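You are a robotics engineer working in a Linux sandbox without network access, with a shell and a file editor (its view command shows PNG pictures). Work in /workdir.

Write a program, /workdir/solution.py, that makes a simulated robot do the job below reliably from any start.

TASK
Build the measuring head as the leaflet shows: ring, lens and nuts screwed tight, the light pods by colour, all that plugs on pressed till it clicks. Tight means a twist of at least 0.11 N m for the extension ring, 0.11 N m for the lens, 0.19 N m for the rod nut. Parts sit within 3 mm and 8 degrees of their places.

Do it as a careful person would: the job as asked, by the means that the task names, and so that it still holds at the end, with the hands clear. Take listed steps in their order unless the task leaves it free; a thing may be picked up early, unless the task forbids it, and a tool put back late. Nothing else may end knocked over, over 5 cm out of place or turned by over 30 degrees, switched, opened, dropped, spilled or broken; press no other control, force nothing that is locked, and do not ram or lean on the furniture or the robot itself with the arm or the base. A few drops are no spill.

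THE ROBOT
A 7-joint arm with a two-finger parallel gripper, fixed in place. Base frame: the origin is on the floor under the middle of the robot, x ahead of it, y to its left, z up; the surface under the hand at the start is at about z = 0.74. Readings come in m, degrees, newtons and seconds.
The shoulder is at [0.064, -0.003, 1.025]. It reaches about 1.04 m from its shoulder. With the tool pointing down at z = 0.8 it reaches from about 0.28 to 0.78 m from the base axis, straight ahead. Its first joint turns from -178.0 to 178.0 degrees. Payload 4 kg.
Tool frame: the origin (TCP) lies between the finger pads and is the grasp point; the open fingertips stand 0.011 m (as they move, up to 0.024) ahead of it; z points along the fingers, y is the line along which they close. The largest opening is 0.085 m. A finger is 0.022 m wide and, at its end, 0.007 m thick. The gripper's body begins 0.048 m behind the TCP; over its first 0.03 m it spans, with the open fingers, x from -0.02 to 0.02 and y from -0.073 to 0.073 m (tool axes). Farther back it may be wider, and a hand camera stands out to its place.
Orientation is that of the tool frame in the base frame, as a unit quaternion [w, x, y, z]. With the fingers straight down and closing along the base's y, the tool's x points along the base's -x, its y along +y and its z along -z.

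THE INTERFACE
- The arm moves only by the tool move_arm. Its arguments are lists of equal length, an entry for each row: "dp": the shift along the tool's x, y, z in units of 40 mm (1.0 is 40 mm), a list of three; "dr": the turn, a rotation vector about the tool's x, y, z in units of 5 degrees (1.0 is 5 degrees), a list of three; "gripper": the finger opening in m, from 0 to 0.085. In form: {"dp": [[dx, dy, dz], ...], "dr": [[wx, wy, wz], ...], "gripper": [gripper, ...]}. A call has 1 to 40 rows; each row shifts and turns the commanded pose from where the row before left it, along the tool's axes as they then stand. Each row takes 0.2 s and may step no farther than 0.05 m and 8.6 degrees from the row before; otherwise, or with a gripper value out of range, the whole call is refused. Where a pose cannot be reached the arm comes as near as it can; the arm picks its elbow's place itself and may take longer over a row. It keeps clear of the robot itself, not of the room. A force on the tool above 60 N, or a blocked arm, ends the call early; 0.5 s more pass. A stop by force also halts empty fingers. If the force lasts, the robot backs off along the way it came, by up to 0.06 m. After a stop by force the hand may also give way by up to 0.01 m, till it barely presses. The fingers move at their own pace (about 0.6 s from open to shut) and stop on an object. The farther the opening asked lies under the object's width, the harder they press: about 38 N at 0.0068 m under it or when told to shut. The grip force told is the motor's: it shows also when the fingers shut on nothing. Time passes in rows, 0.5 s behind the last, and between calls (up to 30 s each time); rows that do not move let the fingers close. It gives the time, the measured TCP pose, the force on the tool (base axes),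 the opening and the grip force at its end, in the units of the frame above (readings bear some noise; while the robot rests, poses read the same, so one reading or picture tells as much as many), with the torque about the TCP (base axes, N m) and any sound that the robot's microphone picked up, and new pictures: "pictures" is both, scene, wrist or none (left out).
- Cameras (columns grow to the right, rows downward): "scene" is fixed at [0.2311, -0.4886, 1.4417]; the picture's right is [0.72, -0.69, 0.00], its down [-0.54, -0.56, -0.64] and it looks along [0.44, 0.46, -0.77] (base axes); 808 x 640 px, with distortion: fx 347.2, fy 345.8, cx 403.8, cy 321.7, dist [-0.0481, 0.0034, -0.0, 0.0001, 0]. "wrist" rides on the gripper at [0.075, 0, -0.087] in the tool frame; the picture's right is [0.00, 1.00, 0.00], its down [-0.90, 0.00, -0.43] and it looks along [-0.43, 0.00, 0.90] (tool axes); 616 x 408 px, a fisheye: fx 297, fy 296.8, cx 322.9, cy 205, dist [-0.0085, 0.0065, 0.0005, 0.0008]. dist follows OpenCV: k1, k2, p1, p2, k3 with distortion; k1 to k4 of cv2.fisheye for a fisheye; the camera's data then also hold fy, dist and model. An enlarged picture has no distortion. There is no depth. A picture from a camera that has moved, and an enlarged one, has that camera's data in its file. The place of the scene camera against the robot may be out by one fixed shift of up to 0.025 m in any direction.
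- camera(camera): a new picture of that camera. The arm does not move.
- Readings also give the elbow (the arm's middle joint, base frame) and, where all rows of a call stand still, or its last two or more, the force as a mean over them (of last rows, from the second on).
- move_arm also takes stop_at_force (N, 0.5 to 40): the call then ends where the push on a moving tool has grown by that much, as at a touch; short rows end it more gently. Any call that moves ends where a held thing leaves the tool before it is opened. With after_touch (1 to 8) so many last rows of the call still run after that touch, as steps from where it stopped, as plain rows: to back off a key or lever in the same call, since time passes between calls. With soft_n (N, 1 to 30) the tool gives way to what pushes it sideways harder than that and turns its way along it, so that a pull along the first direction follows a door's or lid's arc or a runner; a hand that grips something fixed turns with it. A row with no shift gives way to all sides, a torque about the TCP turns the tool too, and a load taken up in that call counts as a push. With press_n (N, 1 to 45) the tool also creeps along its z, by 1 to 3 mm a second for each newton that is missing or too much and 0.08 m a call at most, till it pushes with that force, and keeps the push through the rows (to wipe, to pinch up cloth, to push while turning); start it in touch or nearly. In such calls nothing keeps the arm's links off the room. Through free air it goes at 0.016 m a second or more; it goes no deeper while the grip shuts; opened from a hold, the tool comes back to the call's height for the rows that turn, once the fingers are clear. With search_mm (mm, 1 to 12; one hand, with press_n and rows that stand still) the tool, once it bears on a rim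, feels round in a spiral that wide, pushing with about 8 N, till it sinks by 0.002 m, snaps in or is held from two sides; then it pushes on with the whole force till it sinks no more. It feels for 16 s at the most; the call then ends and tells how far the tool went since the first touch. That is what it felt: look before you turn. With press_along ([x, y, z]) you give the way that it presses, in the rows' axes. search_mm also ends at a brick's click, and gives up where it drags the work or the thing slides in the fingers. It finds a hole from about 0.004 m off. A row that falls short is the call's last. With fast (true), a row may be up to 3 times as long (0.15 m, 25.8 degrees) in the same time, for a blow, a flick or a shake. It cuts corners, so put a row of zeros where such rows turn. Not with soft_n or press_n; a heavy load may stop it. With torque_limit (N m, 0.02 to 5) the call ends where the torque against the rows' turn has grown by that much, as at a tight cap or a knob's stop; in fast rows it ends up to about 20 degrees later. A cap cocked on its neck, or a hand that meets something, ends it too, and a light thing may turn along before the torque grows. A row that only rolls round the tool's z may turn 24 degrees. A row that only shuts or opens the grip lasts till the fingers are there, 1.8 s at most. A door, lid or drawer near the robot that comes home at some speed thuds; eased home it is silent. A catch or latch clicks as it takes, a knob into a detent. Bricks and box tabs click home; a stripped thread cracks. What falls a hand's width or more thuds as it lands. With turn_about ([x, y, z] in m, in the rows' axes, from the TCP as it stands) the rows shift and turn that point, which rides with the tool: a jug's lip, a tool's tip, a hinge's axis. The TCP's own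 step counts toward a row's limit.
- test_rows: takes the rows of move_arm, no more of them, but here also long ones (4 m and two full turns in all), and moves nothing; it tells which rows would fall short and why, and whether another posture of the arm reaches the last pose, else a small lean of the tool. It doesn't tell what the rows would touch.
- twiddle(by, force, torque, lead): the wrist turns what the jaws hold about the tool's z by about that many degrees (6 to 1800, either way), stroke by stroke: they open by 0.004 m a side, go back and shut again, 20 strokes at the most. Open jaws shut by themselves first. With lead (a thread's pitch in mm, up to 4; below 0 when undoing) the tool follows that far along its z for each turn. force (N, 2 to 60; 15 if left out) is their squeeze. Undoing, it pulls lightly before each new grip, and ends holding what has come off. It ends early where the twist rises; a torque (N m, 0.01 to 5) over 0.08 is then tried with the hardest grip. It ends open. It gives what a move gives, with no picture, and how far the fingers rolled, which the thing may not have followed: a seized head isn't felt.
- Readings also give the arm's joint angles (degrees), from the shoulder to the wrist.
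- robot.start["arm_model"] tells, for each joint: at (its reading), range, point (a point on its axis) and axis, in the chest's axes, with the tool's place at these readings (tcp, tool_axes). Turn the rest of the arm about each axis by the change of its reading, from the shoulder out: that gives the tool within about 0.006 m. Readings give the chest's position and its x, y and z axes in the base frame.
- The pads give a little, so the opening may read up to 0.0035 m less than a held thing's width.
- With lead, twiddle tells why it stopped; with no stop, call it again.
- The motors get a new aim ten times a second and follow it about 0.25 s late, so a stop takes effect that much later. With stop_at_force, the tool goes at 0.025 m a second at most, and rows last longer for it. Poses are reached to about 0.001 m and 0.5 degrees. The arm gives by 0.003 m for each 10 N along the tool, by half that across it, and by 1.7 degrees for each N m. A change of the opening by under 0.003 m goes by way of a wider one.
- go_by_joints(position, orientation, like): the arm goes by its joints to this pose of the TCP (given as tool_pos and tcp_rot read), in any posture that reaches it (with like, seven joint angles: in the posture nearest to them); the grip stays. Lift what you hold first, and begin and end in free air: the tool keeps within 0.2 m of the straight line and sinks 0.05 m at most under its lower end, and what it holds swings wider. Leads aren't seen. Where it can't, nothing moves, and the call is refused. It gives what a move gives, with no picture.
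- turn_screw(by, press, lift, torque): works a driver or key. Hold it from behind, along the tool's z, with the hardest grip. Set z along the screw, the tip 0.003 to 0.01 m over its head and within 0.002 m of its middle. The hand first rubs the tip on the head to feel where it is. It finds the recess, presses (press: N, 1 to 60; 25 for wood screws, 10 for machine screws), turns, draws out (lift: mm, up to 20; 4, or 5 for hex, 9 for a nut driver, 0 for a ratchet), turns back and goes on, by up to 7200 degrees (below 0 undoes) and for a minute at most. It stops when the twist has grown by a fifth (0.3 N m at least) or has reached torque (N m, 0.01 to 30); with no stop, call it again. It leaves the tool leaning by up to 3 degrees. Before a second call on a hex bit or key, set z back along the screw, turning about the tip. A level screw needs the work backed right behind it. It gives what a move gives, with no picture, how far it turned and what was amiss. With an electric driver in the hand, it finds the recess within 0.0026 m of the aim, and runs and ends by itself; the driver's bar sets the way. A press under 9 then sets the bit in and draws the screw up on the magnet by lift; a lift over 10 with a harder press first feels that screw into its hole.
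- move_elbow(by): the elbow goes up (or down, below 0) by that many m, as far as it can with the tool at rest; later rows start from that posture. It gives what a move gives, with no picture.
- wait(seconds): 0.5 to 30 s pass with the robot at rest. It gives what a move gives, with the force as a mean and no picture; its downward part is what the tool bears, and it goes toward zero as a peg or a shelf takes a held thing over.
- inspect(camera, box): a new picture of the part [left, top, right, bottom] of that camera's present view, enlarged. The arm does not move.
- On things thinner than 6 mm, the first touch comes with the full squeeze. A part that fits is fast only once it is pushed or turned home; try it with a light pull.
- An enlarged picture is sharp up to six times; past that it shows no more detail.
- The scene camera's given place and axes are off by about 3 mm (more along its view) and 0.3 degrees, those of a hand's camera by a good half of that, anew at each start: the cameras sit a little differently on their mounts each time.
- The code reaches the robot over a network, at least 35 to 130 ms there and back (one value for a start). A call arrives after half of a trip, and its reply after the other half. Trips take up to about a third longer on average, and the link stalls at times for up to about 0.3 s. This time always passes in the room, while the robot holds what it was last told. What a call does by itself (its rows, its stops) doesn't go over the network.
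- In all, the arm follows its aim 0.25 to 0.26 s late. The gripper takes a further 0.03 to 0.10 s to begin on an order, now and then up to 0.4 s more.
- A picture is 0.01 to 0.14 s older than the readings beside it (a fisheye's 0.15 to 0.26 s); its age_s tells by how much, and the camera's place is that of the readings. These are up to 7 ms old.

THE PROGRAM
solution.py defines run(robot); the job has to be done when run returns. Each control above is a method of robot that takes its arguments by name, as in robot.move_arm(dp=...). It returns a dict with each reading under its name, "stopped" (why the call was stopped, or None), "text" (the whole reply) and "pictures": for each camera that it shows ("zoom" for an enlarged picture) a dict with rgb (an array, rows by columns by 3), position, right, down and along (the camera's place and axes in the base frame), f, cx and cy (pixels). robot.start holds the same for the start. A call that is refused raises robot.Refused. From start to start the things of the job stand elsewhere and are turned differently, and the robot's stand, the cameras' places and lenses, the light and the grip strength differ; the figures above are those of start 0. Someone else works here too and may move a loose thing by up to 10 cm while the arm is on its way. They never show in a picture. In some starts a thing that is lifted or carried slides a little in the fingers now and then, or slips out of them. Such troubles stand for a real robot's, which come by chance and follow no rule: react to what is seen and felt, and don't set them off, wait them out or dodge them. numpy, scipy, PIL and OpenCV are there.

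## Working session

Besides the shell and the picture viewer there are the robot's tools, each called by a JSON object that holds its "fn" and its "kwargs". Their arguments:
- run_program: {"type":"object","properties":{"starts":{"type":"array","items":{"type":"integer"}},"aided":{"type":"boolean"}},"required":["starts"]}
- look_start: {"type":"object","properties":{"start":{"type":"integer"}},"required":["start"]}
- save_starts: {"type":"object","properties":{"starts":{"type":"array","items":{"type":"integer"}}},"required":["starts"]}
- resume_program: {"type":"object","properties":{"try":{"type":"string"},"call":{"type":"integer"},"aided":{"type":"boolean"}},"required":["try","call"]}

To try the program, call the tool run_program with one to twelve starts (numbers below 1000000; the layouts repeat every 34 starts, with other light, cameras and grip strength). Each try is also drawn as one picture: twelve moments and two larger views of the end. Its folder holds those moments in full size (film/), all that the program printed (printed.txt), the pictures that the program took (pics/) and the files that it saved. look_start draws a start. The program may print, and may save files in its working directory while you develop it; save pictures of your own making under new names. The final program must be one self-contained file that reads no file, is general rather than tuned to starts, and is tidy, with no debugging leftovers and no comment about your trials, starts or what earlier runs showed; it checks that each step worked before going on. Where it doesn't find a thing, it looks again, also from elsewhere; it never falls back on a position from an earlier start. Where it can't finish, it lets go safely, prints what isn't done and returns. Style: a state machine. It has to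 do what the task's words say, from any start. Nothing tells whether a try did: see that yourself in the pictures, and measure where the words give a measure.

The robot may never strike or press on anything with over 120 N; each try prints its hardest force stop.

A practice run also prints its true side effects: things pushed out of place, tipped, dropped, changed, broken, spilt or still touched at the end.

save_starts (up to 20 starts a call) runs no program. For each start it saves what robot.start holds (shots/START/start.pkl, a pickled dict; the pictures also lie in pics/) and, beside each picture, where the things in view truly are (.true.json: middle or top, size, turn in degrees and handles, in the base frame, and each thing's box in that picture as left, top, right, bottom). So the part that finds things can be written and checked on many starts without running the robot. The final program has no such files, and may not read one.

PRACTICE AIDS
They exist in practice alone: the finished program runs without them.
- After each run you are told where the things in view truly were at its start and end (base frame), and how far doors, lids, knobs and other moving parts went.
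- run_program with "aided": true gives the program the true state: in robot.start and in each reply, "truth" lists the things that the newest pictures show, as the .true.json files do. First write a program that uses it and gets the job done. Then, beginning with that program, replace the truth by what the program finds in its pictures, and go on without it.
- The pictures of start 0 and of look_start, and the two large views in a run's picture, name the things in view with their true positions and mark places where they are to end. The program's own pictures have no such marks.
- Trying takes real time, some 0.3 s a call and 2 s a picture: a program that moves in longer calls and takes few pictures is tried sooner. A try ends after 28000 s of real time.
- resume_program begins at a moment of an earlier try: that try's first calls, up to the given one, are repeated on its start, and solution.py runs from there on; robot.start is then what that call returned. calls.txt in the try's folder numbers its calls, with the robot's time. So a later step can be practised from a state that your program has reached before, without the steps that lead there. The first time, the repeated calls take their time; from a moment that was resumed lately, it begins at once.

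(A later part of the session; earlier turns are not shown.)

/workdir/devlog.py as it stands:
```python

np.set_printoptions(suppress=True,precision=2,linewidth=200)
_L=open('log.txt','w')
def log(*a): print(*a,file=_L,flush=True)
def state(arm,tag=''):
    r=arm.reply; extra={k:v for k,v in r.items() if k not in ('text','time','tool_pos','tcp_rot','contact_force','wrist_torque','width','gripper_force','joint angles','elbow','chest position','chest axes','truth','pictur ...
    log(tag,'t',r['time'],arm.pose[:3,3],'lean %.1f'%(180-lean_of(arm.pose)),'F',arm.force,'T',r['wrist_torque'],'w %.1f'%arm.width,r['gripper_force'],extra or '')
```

```bash
cd /workdir; ls; wc -l src/*; cat mk.sh
```

```text
b34.pkl
b35.pkl
b39.pkl
b42.pkl
b45.pkl
b48.pkl
b51.pkl
b55.pkl
b58.pkl
b63.pkl
b65.pkl
c1.py
d1.py
d2.py
d3.py
dev.py
devlog.py
dims.pkl
dims.py
fix.pkl
geo.py
lay.py
mk.sh
mount2.npy
mount2.pkl
o1.txt
o2.txt
p1.py
p2.py
p3.py
p4.py
p5.py
p6.py
p7.py
pics
plates.pkl
r1.py
runs
sheet.py
shots
solution.py
src
start0
t1.py
v
x1.py
xlib.py
xm.py
  233 src/a_geometry.py
  121 src/b_parts.py
   76 src/c_hand.py
  222 src/d_vision.py
  226 src/e_search.py
  138 src/f_arm.py
  117 src/g_bench.py
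  278 src/h_plan.py
 1411 total
cat src/[a-f]_*.py devlog.py "$@" > solution.py
```

```bash
cd /workdir; cat src/a_geometry.py src/b_parts.py src/c_hand.py
```

```text
"""Builds the measuring head of the leaflet.

Lengths are in mm and angles in degrees. A pose is a 4x4 matrix. A part's own frame has its origin in the middle of
its underside, with z up. All measuring is done with the hand camera, by fitting the known shapes to enlarged pictures.
"""
from dataclasses import dataclass, field, replace
from functools import lru_cache, reduce

import cv2
import numpy as np
from scipy.optimize import least_squares, linear_sum_assignment
from scipy.spatial import cKDTree
from scipy.spatial.transform import Rotation

TABLE = 740.0


# ---------------------------------------------------------------- poses

def shift(x=0.0, y=0.0, z=0.0):
    pose = np.eye(4)
    pose[:3, 3] = x, y, z
    return pose


def turn(x=0.0, y=0.0, z=0.0):
    """The turn by this rotation vector."""
    pose = np.eye(4)
    pose[:3, :3] = Rotation.from_rotvec([x, y, z], degrees=True).as_matrix()
    return pose


def nudge(step):
    return shift(*step[:3]) @ turn(*step[3:])


def inverse(pose):
    return np.linalg.inv(pose)


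def apply(pose, points):
    return np.asarray(points, float) @ pose[:3, :3].T + pose[:3, 3]


def rotation_vector(pose):
    return Rotation.from_matrix(pose[:3, :3]).as_rotvec(degrees=True)


def wrap(angle, period=360.0):
    return (angle + period / 2) % period - period / 2


def yaw_of(pose):
    return np.degrees(np.arctan2(pose[1, 0], pose[0, 0]))


def lean_of(pose):
    """The angle between a pose's z axis and the upward direction."""
    return np.degrees(np.arccos(np.clip(pose[2, 2], -1, 1)))


def standing(x, y, z, yaw=0.0):
    return shift(x, y, z) @ turn(z=yaw)


def gap(one, other):
    """The level distance between two poses."""
    return float(np.hypot(*(one[:2, 3] - other[:2, 3])))


def heading(angle):
    return np.array([np.cos(np.radians(angle)), np.sin(np.radians(angle)), 0.0])


# ---------------------------------------------------------------- shapes

@dataclass(frozen=True)
class Disc:
    """An upright cylinder. One without height is a round mark on a face."""
    r: float
    z0: float
    z1: float
    colour: str = ""
    x: float = 0.0
    y: float = 0.0

    def corners(self):
        return Block(2 * self.r, 2 * self.r, self.z0, self.z1, x=self.x, y=self.y).corners()

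    def edges(self, eye, count):
        """Points on the rims and on the outline as seen from the eye, and the direction of the edge at each."""
        a = (np.arange(count) + 0.5) * 2 * np.pi / count
        ring = np.stack([self.x + self.r * np.cos(a), self.y + self.r * np.sin(a), 0 * a], 1)
        along = np.stack([-np.sin(a), np.cos(a), 0 * a], 1)
        points, ways = [ring + [0, 0, self.z1]], [along]
        if self.z1 > self.z0:
            points.append(ring + [0, 0, self.z0])
            ways.append(along)
            away = np.hypot(eye[0] - self.x, eye[1] - self.y)
            rows = int(count * min(0.5, (self.z1 - self.z0) / (6 * self.r + 20)))
            for side in (-1, 1):
                b = np.arctan2(eye[1] - self.y, eye[0] - self.x) + side * np.arccos(min(1.0, self.r / away))
                z = self.z0 + (self.z1 - self.z0) * (np.arange(rows) + 0.5) / max(rows, 1)
                points.append(np.stack([0 * z + self.x + self.r * np.cos(b), 0 * z + self.y + self.r * np.sin(b), z], 1))
                ways.append(np.tile([0.0, 0.0, 1.0], (rows, 1)))
        return np.vstack(points), np.vstack(ways)

    def span(self, start, way, inset):
        """Where the lines start + t * way enter and leave the solid."""
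        p, d = start[..., :2] - [self.x, self.y], way[..., :2]
        a, b = (d * d).sum(-1) + 1e-12, (p * d).sum(-1)
        square = b * b - a * ((p * p).sum(-1) - (self.r - inset) ** 2)
        root = np.sqrt(np.maximum(square, 0))
        low, high = slab(start[..., 2], way[..., 2], self.z0 + inset, self.z1 - inset)
        return np.maximum(low, (-b - root) / a), np.where(square > 0, np.minimum(high, (root - b) / a), -np.inf)

    def distance(self, points):
        """How far the points lie outside the solid; below 0 inside."""
        return outside([np.hypot(points[..., 0] - self.x, points[..., 1] - self.y) - self.r,
                        np.maximum(self.z0 - points[..., 2], points[..., 2] - self.z1)])

    def skin(self, pitch):
        a = np.linspace(0, 2 * np.pi, int(2 * np.pi * self.r / pitch) + 4, endpoint=False)
        return np.array([[self.x + self.r * np.cos(b), self.y + self.r * np.sin(b), z]
                         for z in np.linspace(self.z0, self.z1, int((self.z1 - self.z0) / pitch) + 2) for b in a]
                        + [[self.x, self.y, self.z1]])


@dataclass(frozen=True)
class Block:
    """A box. One without height is a rectangular mark on a face."""
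    length: float
    width: float
    z0: float
    z1: float
    colour: str = ""
    x: float = 0.0
    y: float = 0.0

    def corners(self):
        return np.array([[self.x + i * self.length / 2, self.y + j * self.width / 2, z]
                         for z in (self.z1, self.z0) for i, j in ((-1, -1), (1, -1), (1, 1), (-1, 1))])

    def edges(self, eye, count):
        corners = self.corners()
        pairs = [(k, (k + 1) % 4) for k in range(4)]
        if self.z1 > self.z0:
            pairs += [(4 + k, 4 + (k + 1) % 4) for k in range(4)] + [(k, k + 4) for k in range(4)]
        points, ways = [], []
        for i, j in pairs:
            line = corners[j] - corners[i]
            size = np.linalg.norm(line)
            rows = int(count * min(0.5, size / 80))
            points.append(corners[i] + line * (0.06 + 0.88 * (np.arange(rows)[:, None] + 0.5) / max(rows, 1)))
            ways.append(np.tile(line / size, (rows, 1)))
        return np.vstack(points), np.vstack(ways)

    def span(self, start, way, inset):
        limits = ((self.x - self.length / 2, self.x + self.length / 2),
                  (self.y - self.width / 2, self.y + self.width / 2), (self.z0, self.z1))
        spans = [slab(start[..., k], way[..., k], a + inset, b - inset) for k, (a, b) in enumerate(limits)]
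        return reduce(np.maximum, [s[0] for s in spans]), reduce(np.minimum, [s[1] for s in spans])

    def distance(self, points):
        return outside([np.abs(points[..., 0] - self.x) - self.length / 2, np.abs(points[..., 1] - self.y) - self.width / 2,
                        np.maximum(self.z0 - points[..., 2], points[..., 2] - self.z1)])

    def skin(self, pitch):
        axes = [np.linspace(a, b, int((b - a) / pitch) + 2) for a, b in zip(self.corners()[4], self.corners()[2])]
        grid = np.stack(np.meshgrid(*axes, indexing="ij"), -1)
        outer = np.ones(grid.shape[:3], bool)
        outer[1:-1, 1:-1, 1:-1] = False
        return grid[outer]


def outside(excesses):
    return np.sqrt(sum(np.maximum(e, 0) ** 2 for e in excesses)) + np.minimum(reduce(np.maximum, excesses), 0)


def slab(start, way, low, high):
    way = np.where(np.abs(way) < 1e-12, 1e-12, way)
    a, b = (low - start) / way, (high - start) / way
    return np.minimum(a, b), np.maximum(a, b)


def solids(shape):
    return [s for s in shape if s.z1 > s.z0]


@lru_cache(maxsize=500)
def bounds(shape, grow=0.0):
    """The box round a shape."""
    corners = np.vstack([solid.corners() for solid in shape])
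    low, high = corners.min(0) - grow, corners.max(0) + grow
    return Block(*(high - low)[:2], low[2], high[2], "", *(high + low)[:2] / 2)


def middle_of(shape):
    return bounds(shape).corners().mean(0)


def radius_of(shape):
    box = bounds(shape)
    return max(box.length, box.width, box.z1 - box.z0) / 2


@lru_cache(maxsize=100)
def skin_of(shape, pitch=4.0):
    """Points all over a shape."""
    return np.vstack([solid.skin(pitch) for solid in solids(shape)])


@lru_cache(maxsize=500)
def corners_of(shape):
    return np.vstack([solid.corners() for solid in shape])


def lowest(shape, pose):
    return apply(pose, corners_of(shape))[:, 2].min()


def highest(shape, pose):
    return apply(pose, corners_of(shape))[:, 2].max()


def hidden(points, eye, shape, inset=0.3):
    """Which of the points the shape hides from the eye."""
    result = np.zeros(len(points), bool)
    for solid in solids(shape):
        if solid.z1 - solid.z0 > 2 * inset:
            enter, leave = solid.span(points, eye - points, inset)
            result |= (enter < leave) & (leave > 0) & (enter < 1)
    return result


# ---------------------------------------------------------------- the things of the job

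PLATE_TOP, BRIDGE_SEAT, BRIDGE_TOP = 12.0, 82.0, 92.0
RODS = ((-82.0, 8.0), (82.0, 8.0))
LASER_PINS = ((-52.0, -46.0), (52.0, -46.0))
POD_PINS = ((-33.0, -17.0), (33.0, -17.0), (33.0, 17.0), (-33.0, 17.0))
RACK_PINS = (-69.0, -23.0, 23.0, 69.0)
POD_COLOURS = {"white": "grey", "blue": "blue", "green": "green", "red": "red"}

# The base plate is bolted to the bench. Its frame lies under the camera's header, x along the rods, y to the back.
BENCH = Block(1200, 690, 0, 0, y=107)
WALL = 440.0
PLATE_SLAB = (Block(216, 112, 0, PLATE_TOP, "grey", y=-12),)
PLATE_TABS = tuple(piece for x in (-120, 120) for piece in (Block(24, 20, 0, 4, x=x, y=-12), Disc(4, 4, 7, "", x, -12)))
PLATE_FITTINGS = (Block(15.66, 15.66, PLATE_TOP, 16.9, "black"), Block(25.66, 6.7, PLATE_TOP, 16.9, "black", y=-46),
                  *(Disc(3.4, PLATE_TOP, 20, "gold", x, y) for x, y in LASER_PINS),
                  *(Disc(3.8, PLATE_TOP, 98.6, "", x, y) for x, y in RODS))
PLATE = PLATE_SLAB + PLATE_TABS + PLATE_FITTINGS
RACK_SLAB = (Block(183, 44, 0, 10, "grey"),)
RACK = RACK_SLAB + tuple(Disc(3, 10, 19, "", x) for x in RACK_PINS)
# The leaflet's frame lies on its lower edge; leant back, its y runs up the sheet.
LEAFLET = Block(421, 297, -3, 0, y=148.5)
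LEAFLET_LEAN = turn(x=61.4)

UPRIGHT, ON_SIDE, ON_END, UPSIDE_DOWN = np.eye(4), turn(x=90), turn(y=90), turn(x=180)


@dataclass(frozen=True)
class Part:
    """A kind of part: how it looks, how it is held and how it is joined."""
    shape: tuple
    key: str  # the colour by which it is spotted
    body: object  # the piece that the pads close on
    floor: float  # the fingertips stay this high above its foot
    joint: str  # plug, screw or slide
    entry: float  # this high above its seat it is just free
    period: int = 0  # the turn after which it fits again; 0 for a round part
    count: int = 1
    twist: float = 0.0  # N m that count as tight
    lead: float = 0.0


def pod(colour):
    shape = Disc(8.85, 0, 14, colour), Disc(6.35, 15.3, 15.3, "grey"), Disc(5.6, 15.3, 15.3, "grey"), Disc(3.5, 0, 0)
    return Part(shape, colour, shape[0], 3.0, "plug", 7.0)


PARTS = {
    "camera": Part((Block(35.8, 35.8, 0, 24, "blue"), Disc(15.7, 24, 30, "grey"), Disc(13.4, 30, 30, "blue"),
                    Block(17, 17, 0, 0)), "blue", Block(36, 36, 0, 24), 5.0, "plug", 7.0, period=90),
    "ring": Part((Disc(12.6, 0, 4, "gold"), Disc(15.7, 4, 16, "gold"), Disc(13.4, 16, 16), Disc(10, 0, 0)),
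                 "gold", Disc(15.7, 4, 16), 6.5, "screw", 4.0, twist=0.11, lead=1.0),
    "lens": Part((Disc(12.6, 0, 4.5), Disc(15.9, 4.5, 30.4, "black"), Disc(12.9, 30.4, 35.4, "black"),
                  Disc(10.5, 37, 37)), "black", Disc(15.8, 4.5, 30), 11.0, "screw", 4.0, twist=0.11, lead=1.0),
    "filter": Part((Disc(15.65, 0, 11, "grey"), Disc(13.15, 11, 11, "purple"), Disc(13.15, 0, 0, "purple")),
                   "purple", Disc(15.65, 0, 11), 2.5, "plug", 6.5),
    "driver": Part((Block(43.8, 19.8, 0, 12, "green"), *(Block(1.7, 15.8, 12, 18, x=5 * k) for k in range(-3, 4)),
                    Block(27, 8, 0, 0)), "green", Block(44, 20, 0, 12), 3.0, "plug", 7.0, period=180),
    "laser": Part((Disc(6.9, 0, 16, "black"), Disc(6.9, 16, 25, "gold"), Disc(6.9, 25, 31, "black"),
                   Disc(6.9, 31, 40.5, "gold"), Disc(5.5, 42, 42, "gold"), Disc(2.4, 42, 42)),
                  "gold", Disc(7, 0, 41), 18.0, "plug", 10.0, count=2),
    "tube": Part((Disc(7.75, 0, 70, "grey"), Disc(4.9, 70, 70), Disc(4.9, 0, 0)),
                 "grey", Disc(8, 0, 70), 46.0, "slide", 88.0, count=2),
    "bridge": Part((Block(191.8, 57.6, 0, 10, "black"), Disc(19, 10, 10), Disc(19, 0, 0),
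                    *(Disc(4.65, z, z, "", x, y) for x, y in RODS for z in (0, 10)),
                    *(Block(40, 8, 10, 10, "gold", x, -23) for x in (-72, 72)),
                    *(Disc(r, 10, 10, "", x, y) for r in (11.6, 6.8) for x, y in POD_PINS),
                    *(Disc(2.9, 10, 16, "", x, y) for x, y in POD_PINS)),
                   "black", Block(192, 58, 0, 10), 1.8, "slide", 18.0, period=360),
    "nut": Part((Disc(12.75, 0, 14.5, "red"), Disc(4.35, 14.5, 14.5), Disc(4.35, 0, 0)),
                "red", Disc(12.75, 0, 14.5), 3.5, "screw", 8.0, count=2, twist=0.19, lead=1.15),
    **{name + " pod": pod(colour) for name, colour in POD_COLOURS.items()},
}

# The steps of the leaflet up to the pods, whose seats are read off the bridge: part and seat in the plate's frame.
STEPS = (("camera", shift(z=PLATE_TOP)), ("ring", shift(z=38)), ("lens", shift(z=50)), ("filter", shift(z=81)),
         ("driver", shift(0, -46, PLATE_TOP)), *(("laser", shift(x, y, PLATE_TOP)) for x, y in LASER_PINS),
         *(("tube", shift(x, y, PLATE_TOP)) for x, y in RODS), ("bridge", shift(z=BRIDGE_SEAT)),
         *(("nut", shift(x, y, BRIDGE_TOP)) for x, y in RODS))


@dataclass(eq=False)
class Thing:
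    kind: str
    pose: np.ndarray
    score: float = 1.0

    @property
    def part(self):
        return PARTS[self.kind]

    @property
    def middle(self):
        return apply(self.pose, middle_of(self.part.shape))

    @property
    def lying(self):
        return 45 < lean_of(self.pose) < 135

    @property
    def has_yaw(self):
        return bool(self.part.period) or self.lying


def resting(shape, rest, yaw, point):
    """The pose in which a shape, laid as rest says, has its middle over a point and its underside on its level."""
    pose = turn(z=yaw) @ rest
    middle, corners = apply(pose, middle_of(shape)), apply(pose, bounds(shape).corners())
    return shift(point[0] - middle[0], point[1] - middle[1], point[2] - corners[:, 2].min()) @ pose


def rests_of(part):
    """The ways in which a part can rest, each with the turn after which it looks the same."""
    rests = [(UPRIGHT, part.period), (UPSIDE_DOWN, part.period)]
    if part.period < 360:
        rests.append((ON_SIDE, 360))
    if part.period == 180:
        rests.append((ON_END, 360))
    return rests


# ---------------------------------------------------------------- the hand and its reach

WIDEST = 85.0
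DOWN = turn(x=180)
MOUNT = shift(75, 0, -88) @ turn(y=-25.5) @ turn(z=90)
SHOULDER = np.array([60.0, 0.0, 1025.0])
UPPER_ARM, FOREARM, WRIST = 420.0, 314.0, np.array([0.0, 0.0, -309.5])
NEAREST, FARTHEST = 255.0, 714.0


def fingertip(opening):
    """How far the fingertips stand ahead of the TCP."""
    return np.sqrt(57.5 ** 2 - (opening / 2 - 5.5) ** 2) - 33


@lru_cache(maxsize=200)
def hand_shape(opening):
    """Boxes that enclose the hand, in the tool frame: the two pads first, the hand camera's housing last."""
    tip, inner = fingertip(opening), opening / 2
    elbow = 66 + max(0.0, inner - 20) / 2
    finger = ((22, inner, inner + 8, tip - 38, tip), (15, inner, inner + 15, tip - 42, tip - 5),
              (30, inner + 2, inner + 35, tip - 60, tip - 38), (36, 0, inner + 18, -85, tip - 50),
              (28, inner + 15, (inner + 35 + elbow) / 2, -70, tip - 50), (28, 20, elbow, -97, tip - 72))
    return (*(Block(depth, far - near, z0, z1, y=side * (near + far) / 2)
              for depth, near, far, z0, z1 in finger for side in (-1, 1)),
            Block(40, 86, -100, -51), Block(78, 78, -170, -100), Block(96, 96, -360, -170),
            Block(24, 36, -123, -84, x=-44), Block(50, 92, -172, -133, x=57), Block(70, 36, -128, -84, x=68))


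def azimuth(point):
    return np.degrees(np.arctan2(point[1] - SHOULDER[1], point[0] - SHOULDER[0]))


def radius(point):
    return float(np.hypot(*(point[:2] - SHOULDER[:2])))


def tilt_of(tool):
    return 180 - lean_of(tool)


def polar(tool):
    """A tool's pose as azimuth, radius, height, roll against the azimuth, and tilt about two level axes."""
    axis = np.cross([0, 0, -1], tool[:3, 2])
    tilt = axis / (np.linalg.norm(axis) + 1e-12) * tilt_of(tool)
    angle = azimuth(tool[:3, 3])
    roll = wrap(yaw_of(turn(*-tilt) @ tool) - angle)
    return np.array([angle, radius(tool[:3, 3]), tool[2, 3], roll, *apply(turn(z=-angle), tilt)[:2]])


def from_polar(angle, away, z, roll=0.0, sideways=0.0, inward=0.0):
    return shift(*SHOULDER[:2], z) @ turn(z=angle) @ shift(away) @ turn(sideways, inward) @ turn(z=roll) @ DOWN


def within_reach(tool):
    """The tool's pose, drawn in or pushed out on its level as far as the arm's length needs."""
    wrist = apply(tool, WRIST)
    near, far = (np.sqrt(max(0.0, span ** 2 - (wrist[2] - SHOULDER[2]) ** 2)) for span in (NEAREST, FARTHEST))
    return shift(*heading(azimuth(wrist)) * (np.clip(radius(wrist), near, far) - radius(wrist))) @ tool


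def reachable(tool):
    """Whether the arm, with its elbow up, takes this pose well inside the stops of its joints."""
    line = apply(tool, WRIST) - SHOULDER
    span = np.linalg.norm(line)
    if not NEAREST <= span <= FARTHEST:
        return False
    along, across = line / span, heading(azimuth(line + SHOULDER) + 90)
    rise = np.arccos((UPPER_ARM ** 2 + span ** 2 - FOREARM ** 2) / (2 * UPPER_ARM * span))
    forearm = (line - UPPER_ARM * (np.cos(rise) * along + np.sin(rise) * np.cross(along, across))) / FOREARM
    hinge = np.cross(forearm, tool[:3, 2])
    bend = np.degrees(np.arctan2(np.linalg.norm(hinge), forearm @ tool[:3, 2]))
    hinge /= np.linalg.norm(hinge) + 1e-9
    return 15 < bend < 110 and hinge @ across > 0 and hinge @ tool[:3, 1] < 0.8 and abs(polar(tool)[3]) < 146
```

```bash
cd /workdir; cat src/d_vision.py src/e_search.py
```

```text
# ---------------------------------------------------------------- pictures and edge fitting

def camera_pose(picture):
    pose = shift(*np.asarray(picture["position"]) * 1000)
    pose[:3, :3] = Rotation.from_matrix(np.stack([picture[k] for k in ("right", "down", "along")], 1)).as_matrix()
    return pose


class View:
    """An undistorted picture of the hand camera, with the camera's pose and what is known to block its sight."""
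    COARSE = 3

    def __init__(self, picture, camera, opening, mount_error):
        self.rgb, self.f = picture["rgb"], picture["f"]
        self.middle = np.array([picture["cx"], picture["cy"]])
        self.given = camera
        self.pose = camera @ nudge(mount_error)
        self.tool = camera @ inverse(MOUNT)
        self.tone = np.sqrt(self.rgb.astype(np.float32) + 10)
        self.smooth = cv2.GaussianBlur(self.tone, (0, 0), 1.1)
        self.cover = np.full([size // self.COARSE + 1 for size in self.rgb.shape[:2]], np.inf)
        self.blind(hand_shape(opening)[:13], self.tool, 0.3)
        self.known_slopes, self.maps = {}, None

    @property
    def eye(self):
        return self.pose[:3, 3]

    def project(self, points, pose=None):
        pose = self.pose if pose is None else pose
        seen = (points - pose[:3, 3]) @ pose[:3, :3]
        return self.middle + self.f * seen[..., :2] / np.maximum(seen[..., 2:], 1.0)

    def rays(self, pixels):
        flat = (np.asarray(pixels, float) - self.middle) / self.f
        return np.concatenate([flat, np.ones(flat.shape[:-1] + (1,))], -1) @ self.pose[:3, :3].T

    def on_level(self, pixels, z):
        """Where the rays of these pixels meet the level z."""
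        rays = self.rays(pixels)
        return self.eye + rays * (z - self.eye[2]) / np.minimum(rays[..., 2:], -1e-3)

    def depth(self, points):
        return (points - self.eye) @ self.pose[:3, 2]

    def inside(self, pixels, margin=3):
        return ((pixels >= margin) & (pixels <= np.array(self.rgb.shape[1::-1]) - 1 - margin)).all(-1)

    def cast(self, shape, pose, pixels, grow=0.0):
        """For each pixel the depth at which it meets the shape, and the number of the piece met (else -1)."""
        back = inverse(pose)
        eye, ways = apply(back, self.eye), self.rays(pixels) @ back[:3, :3].T
        depth, piece = np.full(ways.shape[:-1], np.inf), np.full(ways.shape[:-1], -1)
        for number, solid in enumerate(shape):
            enter, leave = solid.span(eye, ways, -grow - 0.01 * (number + 1))
            nearer = (enter < leave) & (enter > 0) & (enter < depth)
            depth[nearer], piece[nearer] = enter[nearer], number
        return depth, piece

    def window(self, shape, pose, grow=0.0):
        """The corners of the picture's part that the shape takes up."""
        pixels = self.project(apply(pose, bounds(tuple(shape), grow).corners()))
        return pixels.min(0), pixels.max(0)

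    def blind(self, shape, pose, grow=0.5):
        """Notes that the shape hides what is behind it."""
        for solid in solids(shape):
            low, high = (np.clip(corner / self.COARSE + k, 0, self.cover.shape[::-1]).astype(int)
                         for corner, k in zip(self.window([solid], pose, grow), (0, 2)))
            if (high > low).all():
                pixels = np.stack(np.meshgrid(*map(np.arange, low, high)), -1) * self.COARSE
                part = self.cover[low[1]:high[1], low[0]:high[0]]
                np.minimum(part, self.cast([solid], pose, pixels, grow)[0], out=part)

    def shows(self, points):
        """Which points lie in the picture with nothing known in front of them."""
        pixels = self.project(points)
        return self.inside(pixels) & (self.depth(points) < lookup(self.cover, pixels / self.COARSE))

    def open_to(self, pixels, z, admits):
        """Which pixels look freely at admitted points of the level z."""
        points = self.on_level(pixels, z)
        return admits(points) & (self.depth(points) < lookup(self.cover, pixels / self.COARSE))

    def scale(self, point):
        """Pixels per mm at a point."""
        return self.f / max(20.0, self.depth(point))

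    def slopes(self, blur):
        """The products of the colour gradients (uu, uv, vv), scaled so that a step gives about its height."""
        blur = 2 ** (round(2 * np.log2(max(blur, 1.0))) / 2)
        if blur not in self.known_slopes:
            smooth = cv2.GaussianBlur(self.tone, (0, 0), blur)
            du, dv = (cv2.Sobel(smooth, cv2.CV_32F, k, 1 - k, scale=np.hypot(blur, 1.2) / 3.2) for k in (1, 0))
            self.known_slopes[blur] = np.stack([(du * du).sum(2), (du * dv).sum(2), (dv * dv).sum(2)], 2)
        return self.known_slopes[blur]


def visible_edges(shape, pose, view, count=40):
    """Points on the edges that the view shows, and their directions, in the shape's frame."""
    eye = apply(inverse(pose), view.eye)
    points, ways = (np.vstack(found) for found in zip(*(s.edges(eye, count) for s in shape)))
    keep = ~hidden(points, eye, shape) & view.shows(apply(pose, points))
    return points[keep], ways[keep]


def normals(view, points, ways):
    along = view.project(points + 0.1 * ways) - view.project(points)
    return along[..., ::-1] * [1, -1] / (np.linalg.norm(along, axis=-1, keepdims=True) + 1e-9)


def lookup(image, pixels):
    u, v = (np.clip(np.rint(pixels[..., k]), 0, image.shape[1 - k] - 1).astype(int) for k in (0, 1))
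    return image[v, u]


def place(poses, points):
    """The points under each of many poses."""
    return points @ poses[:, :3, :3].transpose(0, 2, 1) + poses[:, None, :3, 3]


def edge_scores(view, slopes, poses, points, ways):
    """For each pose, from 0 to 1: how well the picture has edges along those of the shape."""
    world = place(poses, points)
    across = normals(view, world, ways @ poses[:, :3, :3].transpose(0, 2, 1))
    g = lookup(slopes, view.project(world))
    square = g[..., 0] * across[..., 0] ** 2 + 2 * g[..., 1] * across.prod(-1) + g[..., 2] * across[..., 1] ** 2
    strength = np.sqrt(np.maximum(square, 0))
    straight = square / (g[..., 0] + g[..., 2] + 1e-3)
    return (straight ** 2 * strength / (strength + 1.5)).mean(1)


def steps_within(ranges, pitches):
    """A grid of small moves (three shifts, three turns), as poses."""
    axes = [np.linspace(-r, r, 2 * int(np.ceil(r / p)) + 1) if r else [0.0] for r, p in zip(ranges, pitches)]
    grid = np.stack(np.meshgrid(*axes, indexing="ij"), -1).reshape(-1, 6)
    poses = np.tile(np.eye(4), (len(grid), 1, 1))
    poses[:, :3, 3] = grid[:, :3]
    poses[:, :3, :3] = Rotation.from_rotvec(grid[:, 3:], degrees=True).as_matrix()
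    return poses


def align(shape, pose, views, ranges, axes=None, pitch=0.5):
    """The pose within these ranges at which the shape's edges meet those of the pictures best.

    The moves are taken along the axes of the pose `axes` and about its origin."""
    axes = pose if axes is None else axes
    swing = np.degrees(pitch / max(radius_of(shape), 15)) * 1.5
    poses = axes @ steps_within(ranges, [pitch] * 3 + [swing] * 3) @ inverse(axes) @ pose
    total = np.zeros(len(poses))
    for view in views:
        points, ways = visible_edges(shape, pose, view, 20)
        if len(points):
            slopes = view.slopes(0.5 * pitch * view.scale(pose[:3, 3]))
            total += len(points) * np.concatenate([edge_scores(view, slopes, poses[k:k + 2000], points, ways)
                                                   for k in range(0, len(poses), 2000)])
    return poses[np.argmax(total)]


def nearest_edges(view, pixels, across, reach):
    """How far along each normal the clearest edge lies, and how much it counts."""
    steps = np.arange(-reach - 1, reach + 1.01, 0.5)
    grid = (pixels[:, None] + steps[:, None] * across[:, None]).astype(np.float32)
    profile = cv2.remap(view.smooth, grid[..., 0], grid[..., 1], cv2.INTER_LINEAR, borderMode=cv2.BORDER_REPLICATE)
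    strength = np.linalg.norm(profile[:, 2:] - profile[:, :-2], axis=2)
    before, here, after = strength[:, :-2], strength[:, 1:-1], strength[:, 2:]
    merit = np.where((here >= before) & (here >= after), here, 0) * np.exp(-(steps[2:-2] / reach) ** 2)
    rows, best = np.arange(len(pixels)), merit.argmax(1)
    a, b, c = before[rows, best], here[rows, best], after[rows, best]
    offset = steps[2:-2][best] + np.clip(0.25 * (a - c) / np.minimum(a - 2 * b + c, -1e-6), -0.5, 0.5)
    return offset, np.where(merit[rows, best] > 0, np.clip((b - 0.08) / 0.5, 0, 1), 0)


def fit(shape, pose, views, spread, axes=None, mount_error=None):
    """Refines a pose by the edges in the views. Gives the pose and the share of the edges that were found.

    spread holds how far each of the six moves (along `axes`) is expected to go. With mount_error, that
    array is refined as well, and the views are corrected by it."""
    axes = pose if axes is None else axes
    held = inverse(axes) @ pose
    spread = np.concatenate([spread, [0] * 6 if mount_error is None else [2, 2, 2, 0.3, 0.3, 0.3]]).astype(float)
    free = np.flatnonzero(spread)
    state = np.concatenate([np.zeros(6), np.zeros(6) if mount_error is None else mount_error])

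    def seen(state, view, points):
        camera = view.pose if mount_error is None else view.given @ nudge(state[6:])
        return view.project(apply(axes @ nudge(state[:6]) @ held, points), camera)

    share = 0.0
    for reach_mm in (0.9, 0.7, 0.5, 0.4, 0.3, 0.3):
        slopes, offsets, weights, widths = [], [], [], []
        for view in views:
            points, ways = visible_edges(shape, pose, view)
            if not len(points):
                continue
            pixels = seen(state, view, points)
            across = normals(view, apply(pose, points), ways @ pose[:3, :3].T)
            reach = max(2.0, round(2 * reach_mm * view.scale(pose[:3, 3])) / 2)
            offset, weight = nearest_edges(view, pixels, across, reach)
            slopes.append(np.stack([((seen(state + 1e-3 * np.eye(12)[k], view, points) - pixels) * across).sum(1) / 1e-3
                                    for k in free], 1))
            offsets.append(offset)
            weights.append(weight)
            widths.append(np.full(len(points), 0.4 * reach))
        if not slopes:
            return pose, 0.0
        slope, offset, weight, width = map(np.concatenate, (slopes, offsets, weights, widths))
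        prior, step = np.diag(spread[free] ** -2.0), np.zeros(len(free))
        for _ in range(6):
            trust = weight / (1 + ((offset - slope @ step) / width) ** 2) / width ** 2 / 10
            step = np.linalg.solve(slope.T @ (slope * trust[:, None]) + prior,
                                   slope.T @ (trust * offset) - prior @ state[free])
        state[free] += step
        pose = axes @ nudge(state[:6]) @ held
        share = float(np.mean((weight > 0.1) & (np.abs(offset - slope @ step) < 1.5 * width)))
        if mount_error is not None:
            mount_error[:] = state[6:]
            for view in views:
                view.pose = view.given @ nudge(mount_error)
    return pose, share


# ---------------------------------------------------------------- finding things by their colours

COLOURS = ("table", "grey", "black", "red", "gold", "green", "blue", "purple")
HUES = {"red": (8, 28), "gold": (68, 30), "green": (132, 32), "blue": (-120, 34), "purple": (-55, 28)}
GREY_TINT = np.array([-0.06, -0.095], np.float32)


def ramp(value, low, high):
    return np.clip((value - low) / (high - low), 0, 1)


def tint_and_light(view):
    """The logarithms of red over green and green over blue, and of the brightness."""
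    level = cv2.GaussianBlur(view.rgb.astype(np.float32), (0, 0), 0.8) + 8
    return np.log(level[..., :2] / level[..., 1:]), np.log(level.mean(2))


def table_tint(views):
    """The commonest warm tint within the arm's reach."""
    samples = []
    for view in views:
        pixels = np.stack(np.meshgrid(*(np.arange(4, size, 6) for size in view.rgb.shape[1::-1])), -1).reshape(-1, 2)
        points = view.on_level(pixels, TABLE)
        away = np.hypot(*(points - SHOULDER)[:, :2].T)
        samples.append(lookup(tint_and_light(view)[0], pixels)[(away > 380) & (away < 800) & view.shows(points)])
    samples = np.vstack(samples)
    counts, *edges = np.histogram2d(*samples.T, bins=80, range=[[-0.3, 0.5]] * 2)
    counts = cv2.GaussianBlur(counts, (0, 0), 1.2)
    peaks = np.argwhere((counts == cv2.dilate(counts, np.ones((5, 5)))) & (counts > 0.15 * counts.max()))
    tint = max(edges[0][peaks] + 0.005, key=sum)
    return np.median(samples[np.linalg.norm(samples - tint, axis=1) < 0.03], 0)


def colour_maps(view, table):
    """For each pixel and each of the COLOURS, from 0 to 1: how well it suits."""
    tint, light = tint_and_light(view)
    plain = ramp(np.linalg.norm(tint - table, axis=2), 0.065, 0.035)
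    light -= np.percentile(light[plain > 0.5], 60) if plain.mean() > 0.05 else np.median(light)
    tint -= table + GREY_TINT
    depth, hue = np.linalg.norm(tint, axis=2), np.degrees(np.arctan2(tint[..., 1], tint[..., 0]))
    maps = {name: ramp(np.abs(wrap(hue - middle)), half + 6, half - 6) * ramp(depth, 0.14, 0.24) * (1 - plain)
            for name, (middle, half) in HUES.items()}
    maps["gold"] *= ramp(depth, 0.18, 0.28)
    maps["table"] = plain * ramp(light, -1.2, -0.7)
    maps["black"] = ramp(light, -0.4, -0.8) * ramp(depth, 0.65, 0.45)
    maps["grey"] = (1 - plain) * ramp(depth, 0.24, 0.14) * ramp(light, -1.0, -0.6)
    return np.stack([maps[name] for name in COLOURS], 2).astype(np.float32)


@dataclass
class Sketch:
    """Pixels on a shape and round it, with the colour that each should have or, round it, should not have."""
    pixels: np.ndarray
    colours: np.ndarray
    round_it: np.ndarray
    depths: np.ndarray
    pitch: float


def sketch(shape, pose, view):
    coloured = tuple(solid for solid in shape if solid.colour)
    centre = apply(pose, middle_of(coloured))
    pitch = np.clip(bounds(coloured).length / 22, 1.3, 5.0) * view.scale(centre)
    low, high = view.window(coloured, pose)
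    if (high - low).max() > 200 * pitch:
        return None
    pixels = np.stack(np.meshgrid(*(np.arange(a - 3 * pitch, b + 3 * pitch, pitch) for a, b in zip(low, high))), -1)
    depths, piece = view.cast(shape, pose, pixels)
    numbers = np.array([COLOURS.index(solid.colour) + 1 if solid.colour else 0 for solid in shape] + [0], np.uint8)
    colours = numbers[piece]
    beside = np.where(cv2.dilate(colours, np.ones((3, 3))) > 0, cv2.dilate(colours, np.ones((3, 3))),
                      cv2.dilate(colours, np.ones((5, 5))))
    round_it = (piece < 0) & (beside > 1)
    colours = np.where(round_it, beside, colours)
    keep = colours > 0
    depths = np.where(round_it, view.depth(centre), depths)
    return Sketch(pixels[keep], colours[keep].astype(int) - 1, round_it[keep], depths[keep], pitch)


def colour_scores(view, drawn, moves):
    """For each move of a sketch in the picture, from 0 to 1: how well the colours agree."""
    pixels = drawn.pixels + moves[:, None]
    seen = view.inside(pixels) & (drawn.depths < lookup(view.cover, pixels / view.COARSE))
    u, v = (np.clip(np.rint(pixels[..., k]), 0, view.maps.shape[1 - k] - 1).astype(int) for k in (0, 1))
    agrees = np.abs(drawn.round_it - view.maps[v, u, drawn.colours])
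    groups = np.where(drawn.round_it, -1, drawn.colours)
    members = (groups[:, None] == np.unique(groups)).astype(np.float32)
    counts = seen @ members
    shares = ((agrees * seen) @ members + 0.5) / (counts + 1.5)
    weights = np.sqrt(members.sum(0)) * np.where(np.unique(groups) < 0, 1.5, 1.0)
    return np.exp(np.log(shares) @ weights / weights.sum()) * ramp(seen[:, ~drawn.round_it].mean(1), 0.3, 0.7)


def best_by_colour(shape, pose, view, reach):
    """Slides a pose on its level by up to about reach, to where the colours agree best. Gives score and pose."""
    drawn = sketch(shape, pose, view)
    if drawn is None or drawn.round_it.all():
        return 0.0, pose
    centre = apply(pose, middle_of(tuple(solid for solid in shape if solid.colour)))
    grid = np.stack(np.meshgrid(*[np.arange(-2, 3)] * 2), -1).reshape(-1, 2)
    move, step, score = np.zeros(2), max(reach * view.scale(centre) / 2.5, 0.31 * drawn.pitch), 0.0
    while step > 0.3 * drawn.pitch:
        moves = move + step * grid
        scores = colour_scores(view, drawn, moves)
        move, score, step = moves[scores.argmax()], float(scores.max()), step / 3
        if score < 0.25:
            break
    return score, shift(*view.on_level(view.project(centre) + move, centre[2]) - centre) @ pose


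def edge_score(shape, pose, view):
    points, ways = visible_edges(shape, pose, view, 24)
    if len(points) < 10:
        return 0.0
    return float(edge_scores(view, view.slopes(0.3 * view.scale(pose[:3, 3])), pose[None], points, ways)[0])


def spots(view, colour, size, least, admits):
    """The pixels where a colour, smoothed over so many mm, has a peak. admits tells which pixels count."""
    sigma = size * view.scale(view.on_level(np.array(view.rgb.shape[1::-1]) / 2, TABLE)) / 3
    shrink = int(np.clip(sigma / 2, 3, 12))
    small = cv2.resize(view.maps[..., COLOURS.index(colour)], None, fx=1 / shrink, fy=1 / shrink,
                       interpolation=cv2.INTER_AREA)
    pixels = (np.stack(np.meshgrid(*map(np.arange, small.shape[::-1])), -1) + 0.5) * shrink
    small = cv2.GaussianBlur(small * admits(pixels), (0, 0), sigma / shrink)
    span = 2 * int(1.5 * sigma / shrink) + 1
    small *= small == cv2.dilate(small, np.ones((span, span)))
    found = []
    while small.max() > least and len(found) < 8:
        found.append(pixels[np.unravel_index(small.argmax(), small.shape)])
        small[np.linalg.norm(pixels - found[-1], axis=2) < 2 * sigma] = 0
    return found


def snap(shape, pose, view, reach, swing):
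    """Moves a pose on its level onto the edges of a picture."""
    for pitch in (reach / 3, reach / 9):
        axes = shift(*apply(pose, middle_of(shape)))
        pose = align(shape, pose, [view], [reach, reach, 0, 0, 0, swing], axes, max(pitch, 0.4))
        reach, swing = reach / 3, swing / 3
    return pose


def find_slab(slab_shape, view, admits):
    """The poses at which a grey slab may lie on the table."""
    box = bounds(slab_shape)
    for pixel in spots(view, "grey", box.width, 0.4, lambda pixels: view.open_to(pixels, TABLE, admits)):
        point = [*view.on_level(pixel, TABLE + box.z1)[:2], TABLE]
        trials = [best_by_colour(slab_shape, resting(slab_shape, UPRIGHT, yaw, point), view, 40) for yaw in range(0, 180, 10)]
        score, pose = max(trials, key=lambda trial: trial[0])
        if score > 0.6:
            yield score, pose


def find_plate(views):
    """The best pose for the base plate, with its score."""
    found, middle = [(0.0, None)], shift(*middle_of(PLATE_SLAB))
    for view in views:
        for score, pose in find_slab(PLATE_SLAB, view, lambda points: np.linalg.norm(points - SHOULDER, axis=-1) < 900):
            for yaw in (0, 180):
                trial = snap(PLATE, pose @ middle @ turn(z=yaw) @ inverse(middle), view, 8, 7)
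                found.append((score * edge_score(PLATE_FITTINGS[:4], trial, view), trial))
    return max(found, key=lambda trial: trial[0])


def find_rack(views, admits):
    """The best pose for the tubes' rack, with its score."""
    found = [(0.0, None)]
    for view in views:
        for score, pose in find_slab(RACK_SLAB, view, admits):
            pose = snap(RACK_SLAB, snap(RACK_SLAB, pose, view, 12, 7), view, 3, 2)
            found.append((score * edge_score(RACK_SLAB, pose, view), pose))
    return max(found, key=lambda trial: trial[0])


def find_leaflet(views, plate):
    """The pose behind the plate at which the leaflet's outline parts the table from what is not table."""
    def outline(grow):
        half = LEAFLET.length / 2 + grow
        return apply(LEAFLET_LEAN, [[x, -grow, 0] for x in np.linspace(-200, 200, 24)]
                     + [[x, y, 0] for x in (-half, half) for y in np.linspace(10, 130, 12)])

    pose = plate @ shift(y=190)
    for ranges, pitch in (([160, 90, 0, 0, 0, 16], 10.0), ([12, 12, 0, 0, 0, 3], 3.0)):
        poses = pose @ steps_within(ranges, [pitch] * 5 + [pitch / 4])
        gain, count = np.zeros(len(poses)), 40
        for view in views:
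            table = cv2.blur(view.maps[..., COLOURS.index("table")], (5, 5))
            inner, outer = (view.project(place(poses, outline(grow))) for grow in (-pitch, pitch))
            seen = view.inside(inner) & view.inside(outer)
            gain += (seen * (lookup(table, outer) - lookup(table, inner))).sum(1)
            count += seen.sum(1)
        pose, score = poses[np.argmax(gain / count)], np.max(gain / count)
    return score, pose


def judged(kind, pose, view):
    """The thing with a score that tells how well the view's colours and edges bear it out."""
    shape = PARTS[kind].shape
    return Thing(kind, pose, best_by_colour(shape, pose, view, 2)[0] * edge_score(shape, pose, view))


def guesses(kind, point, view, rests):
    """For each way of resting, the best pose of a part that rests near a point."""
    shape = PARTS[kind].shape
    size = radius_of(shape)
    for rest, period in rests:
        stride = 10 if size > 30 else 15
        trials = [best_by_colour(shape, resting(shape, rest, yaw, point), view, 0.8 * size + 4)
                  for yaw in np.arange(0, period or 1, stride)]
        score, pose = max(trials, key=lambda trial: trial[0])
        if score > 0.5:
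            thing = judged(kind, snap(shape, pose, view, 2.5 + size / 20, 0.7 * stride if period else 0), view)
            yield thing if rest is UPRIGHT else replace(thing, score=0.92 * thing.score)


def overlap(thing, other):
    """Whether two things would take up the same room."""
    for one, two in ((thing, other), (other, thing)):
        inner = middle_of(one.part.shape) + 0.6 * (bounds(one.part.shape).corners() - middle_of(one.part.shape))
        points = apply(inverse(two.pose) @ one.pose, np.vstack([inner, inner.mean(0)]))
        if min(solid.distance(points).min() for solid in solids(two.part.shape)) < 0.5:
            return True
    return False
```

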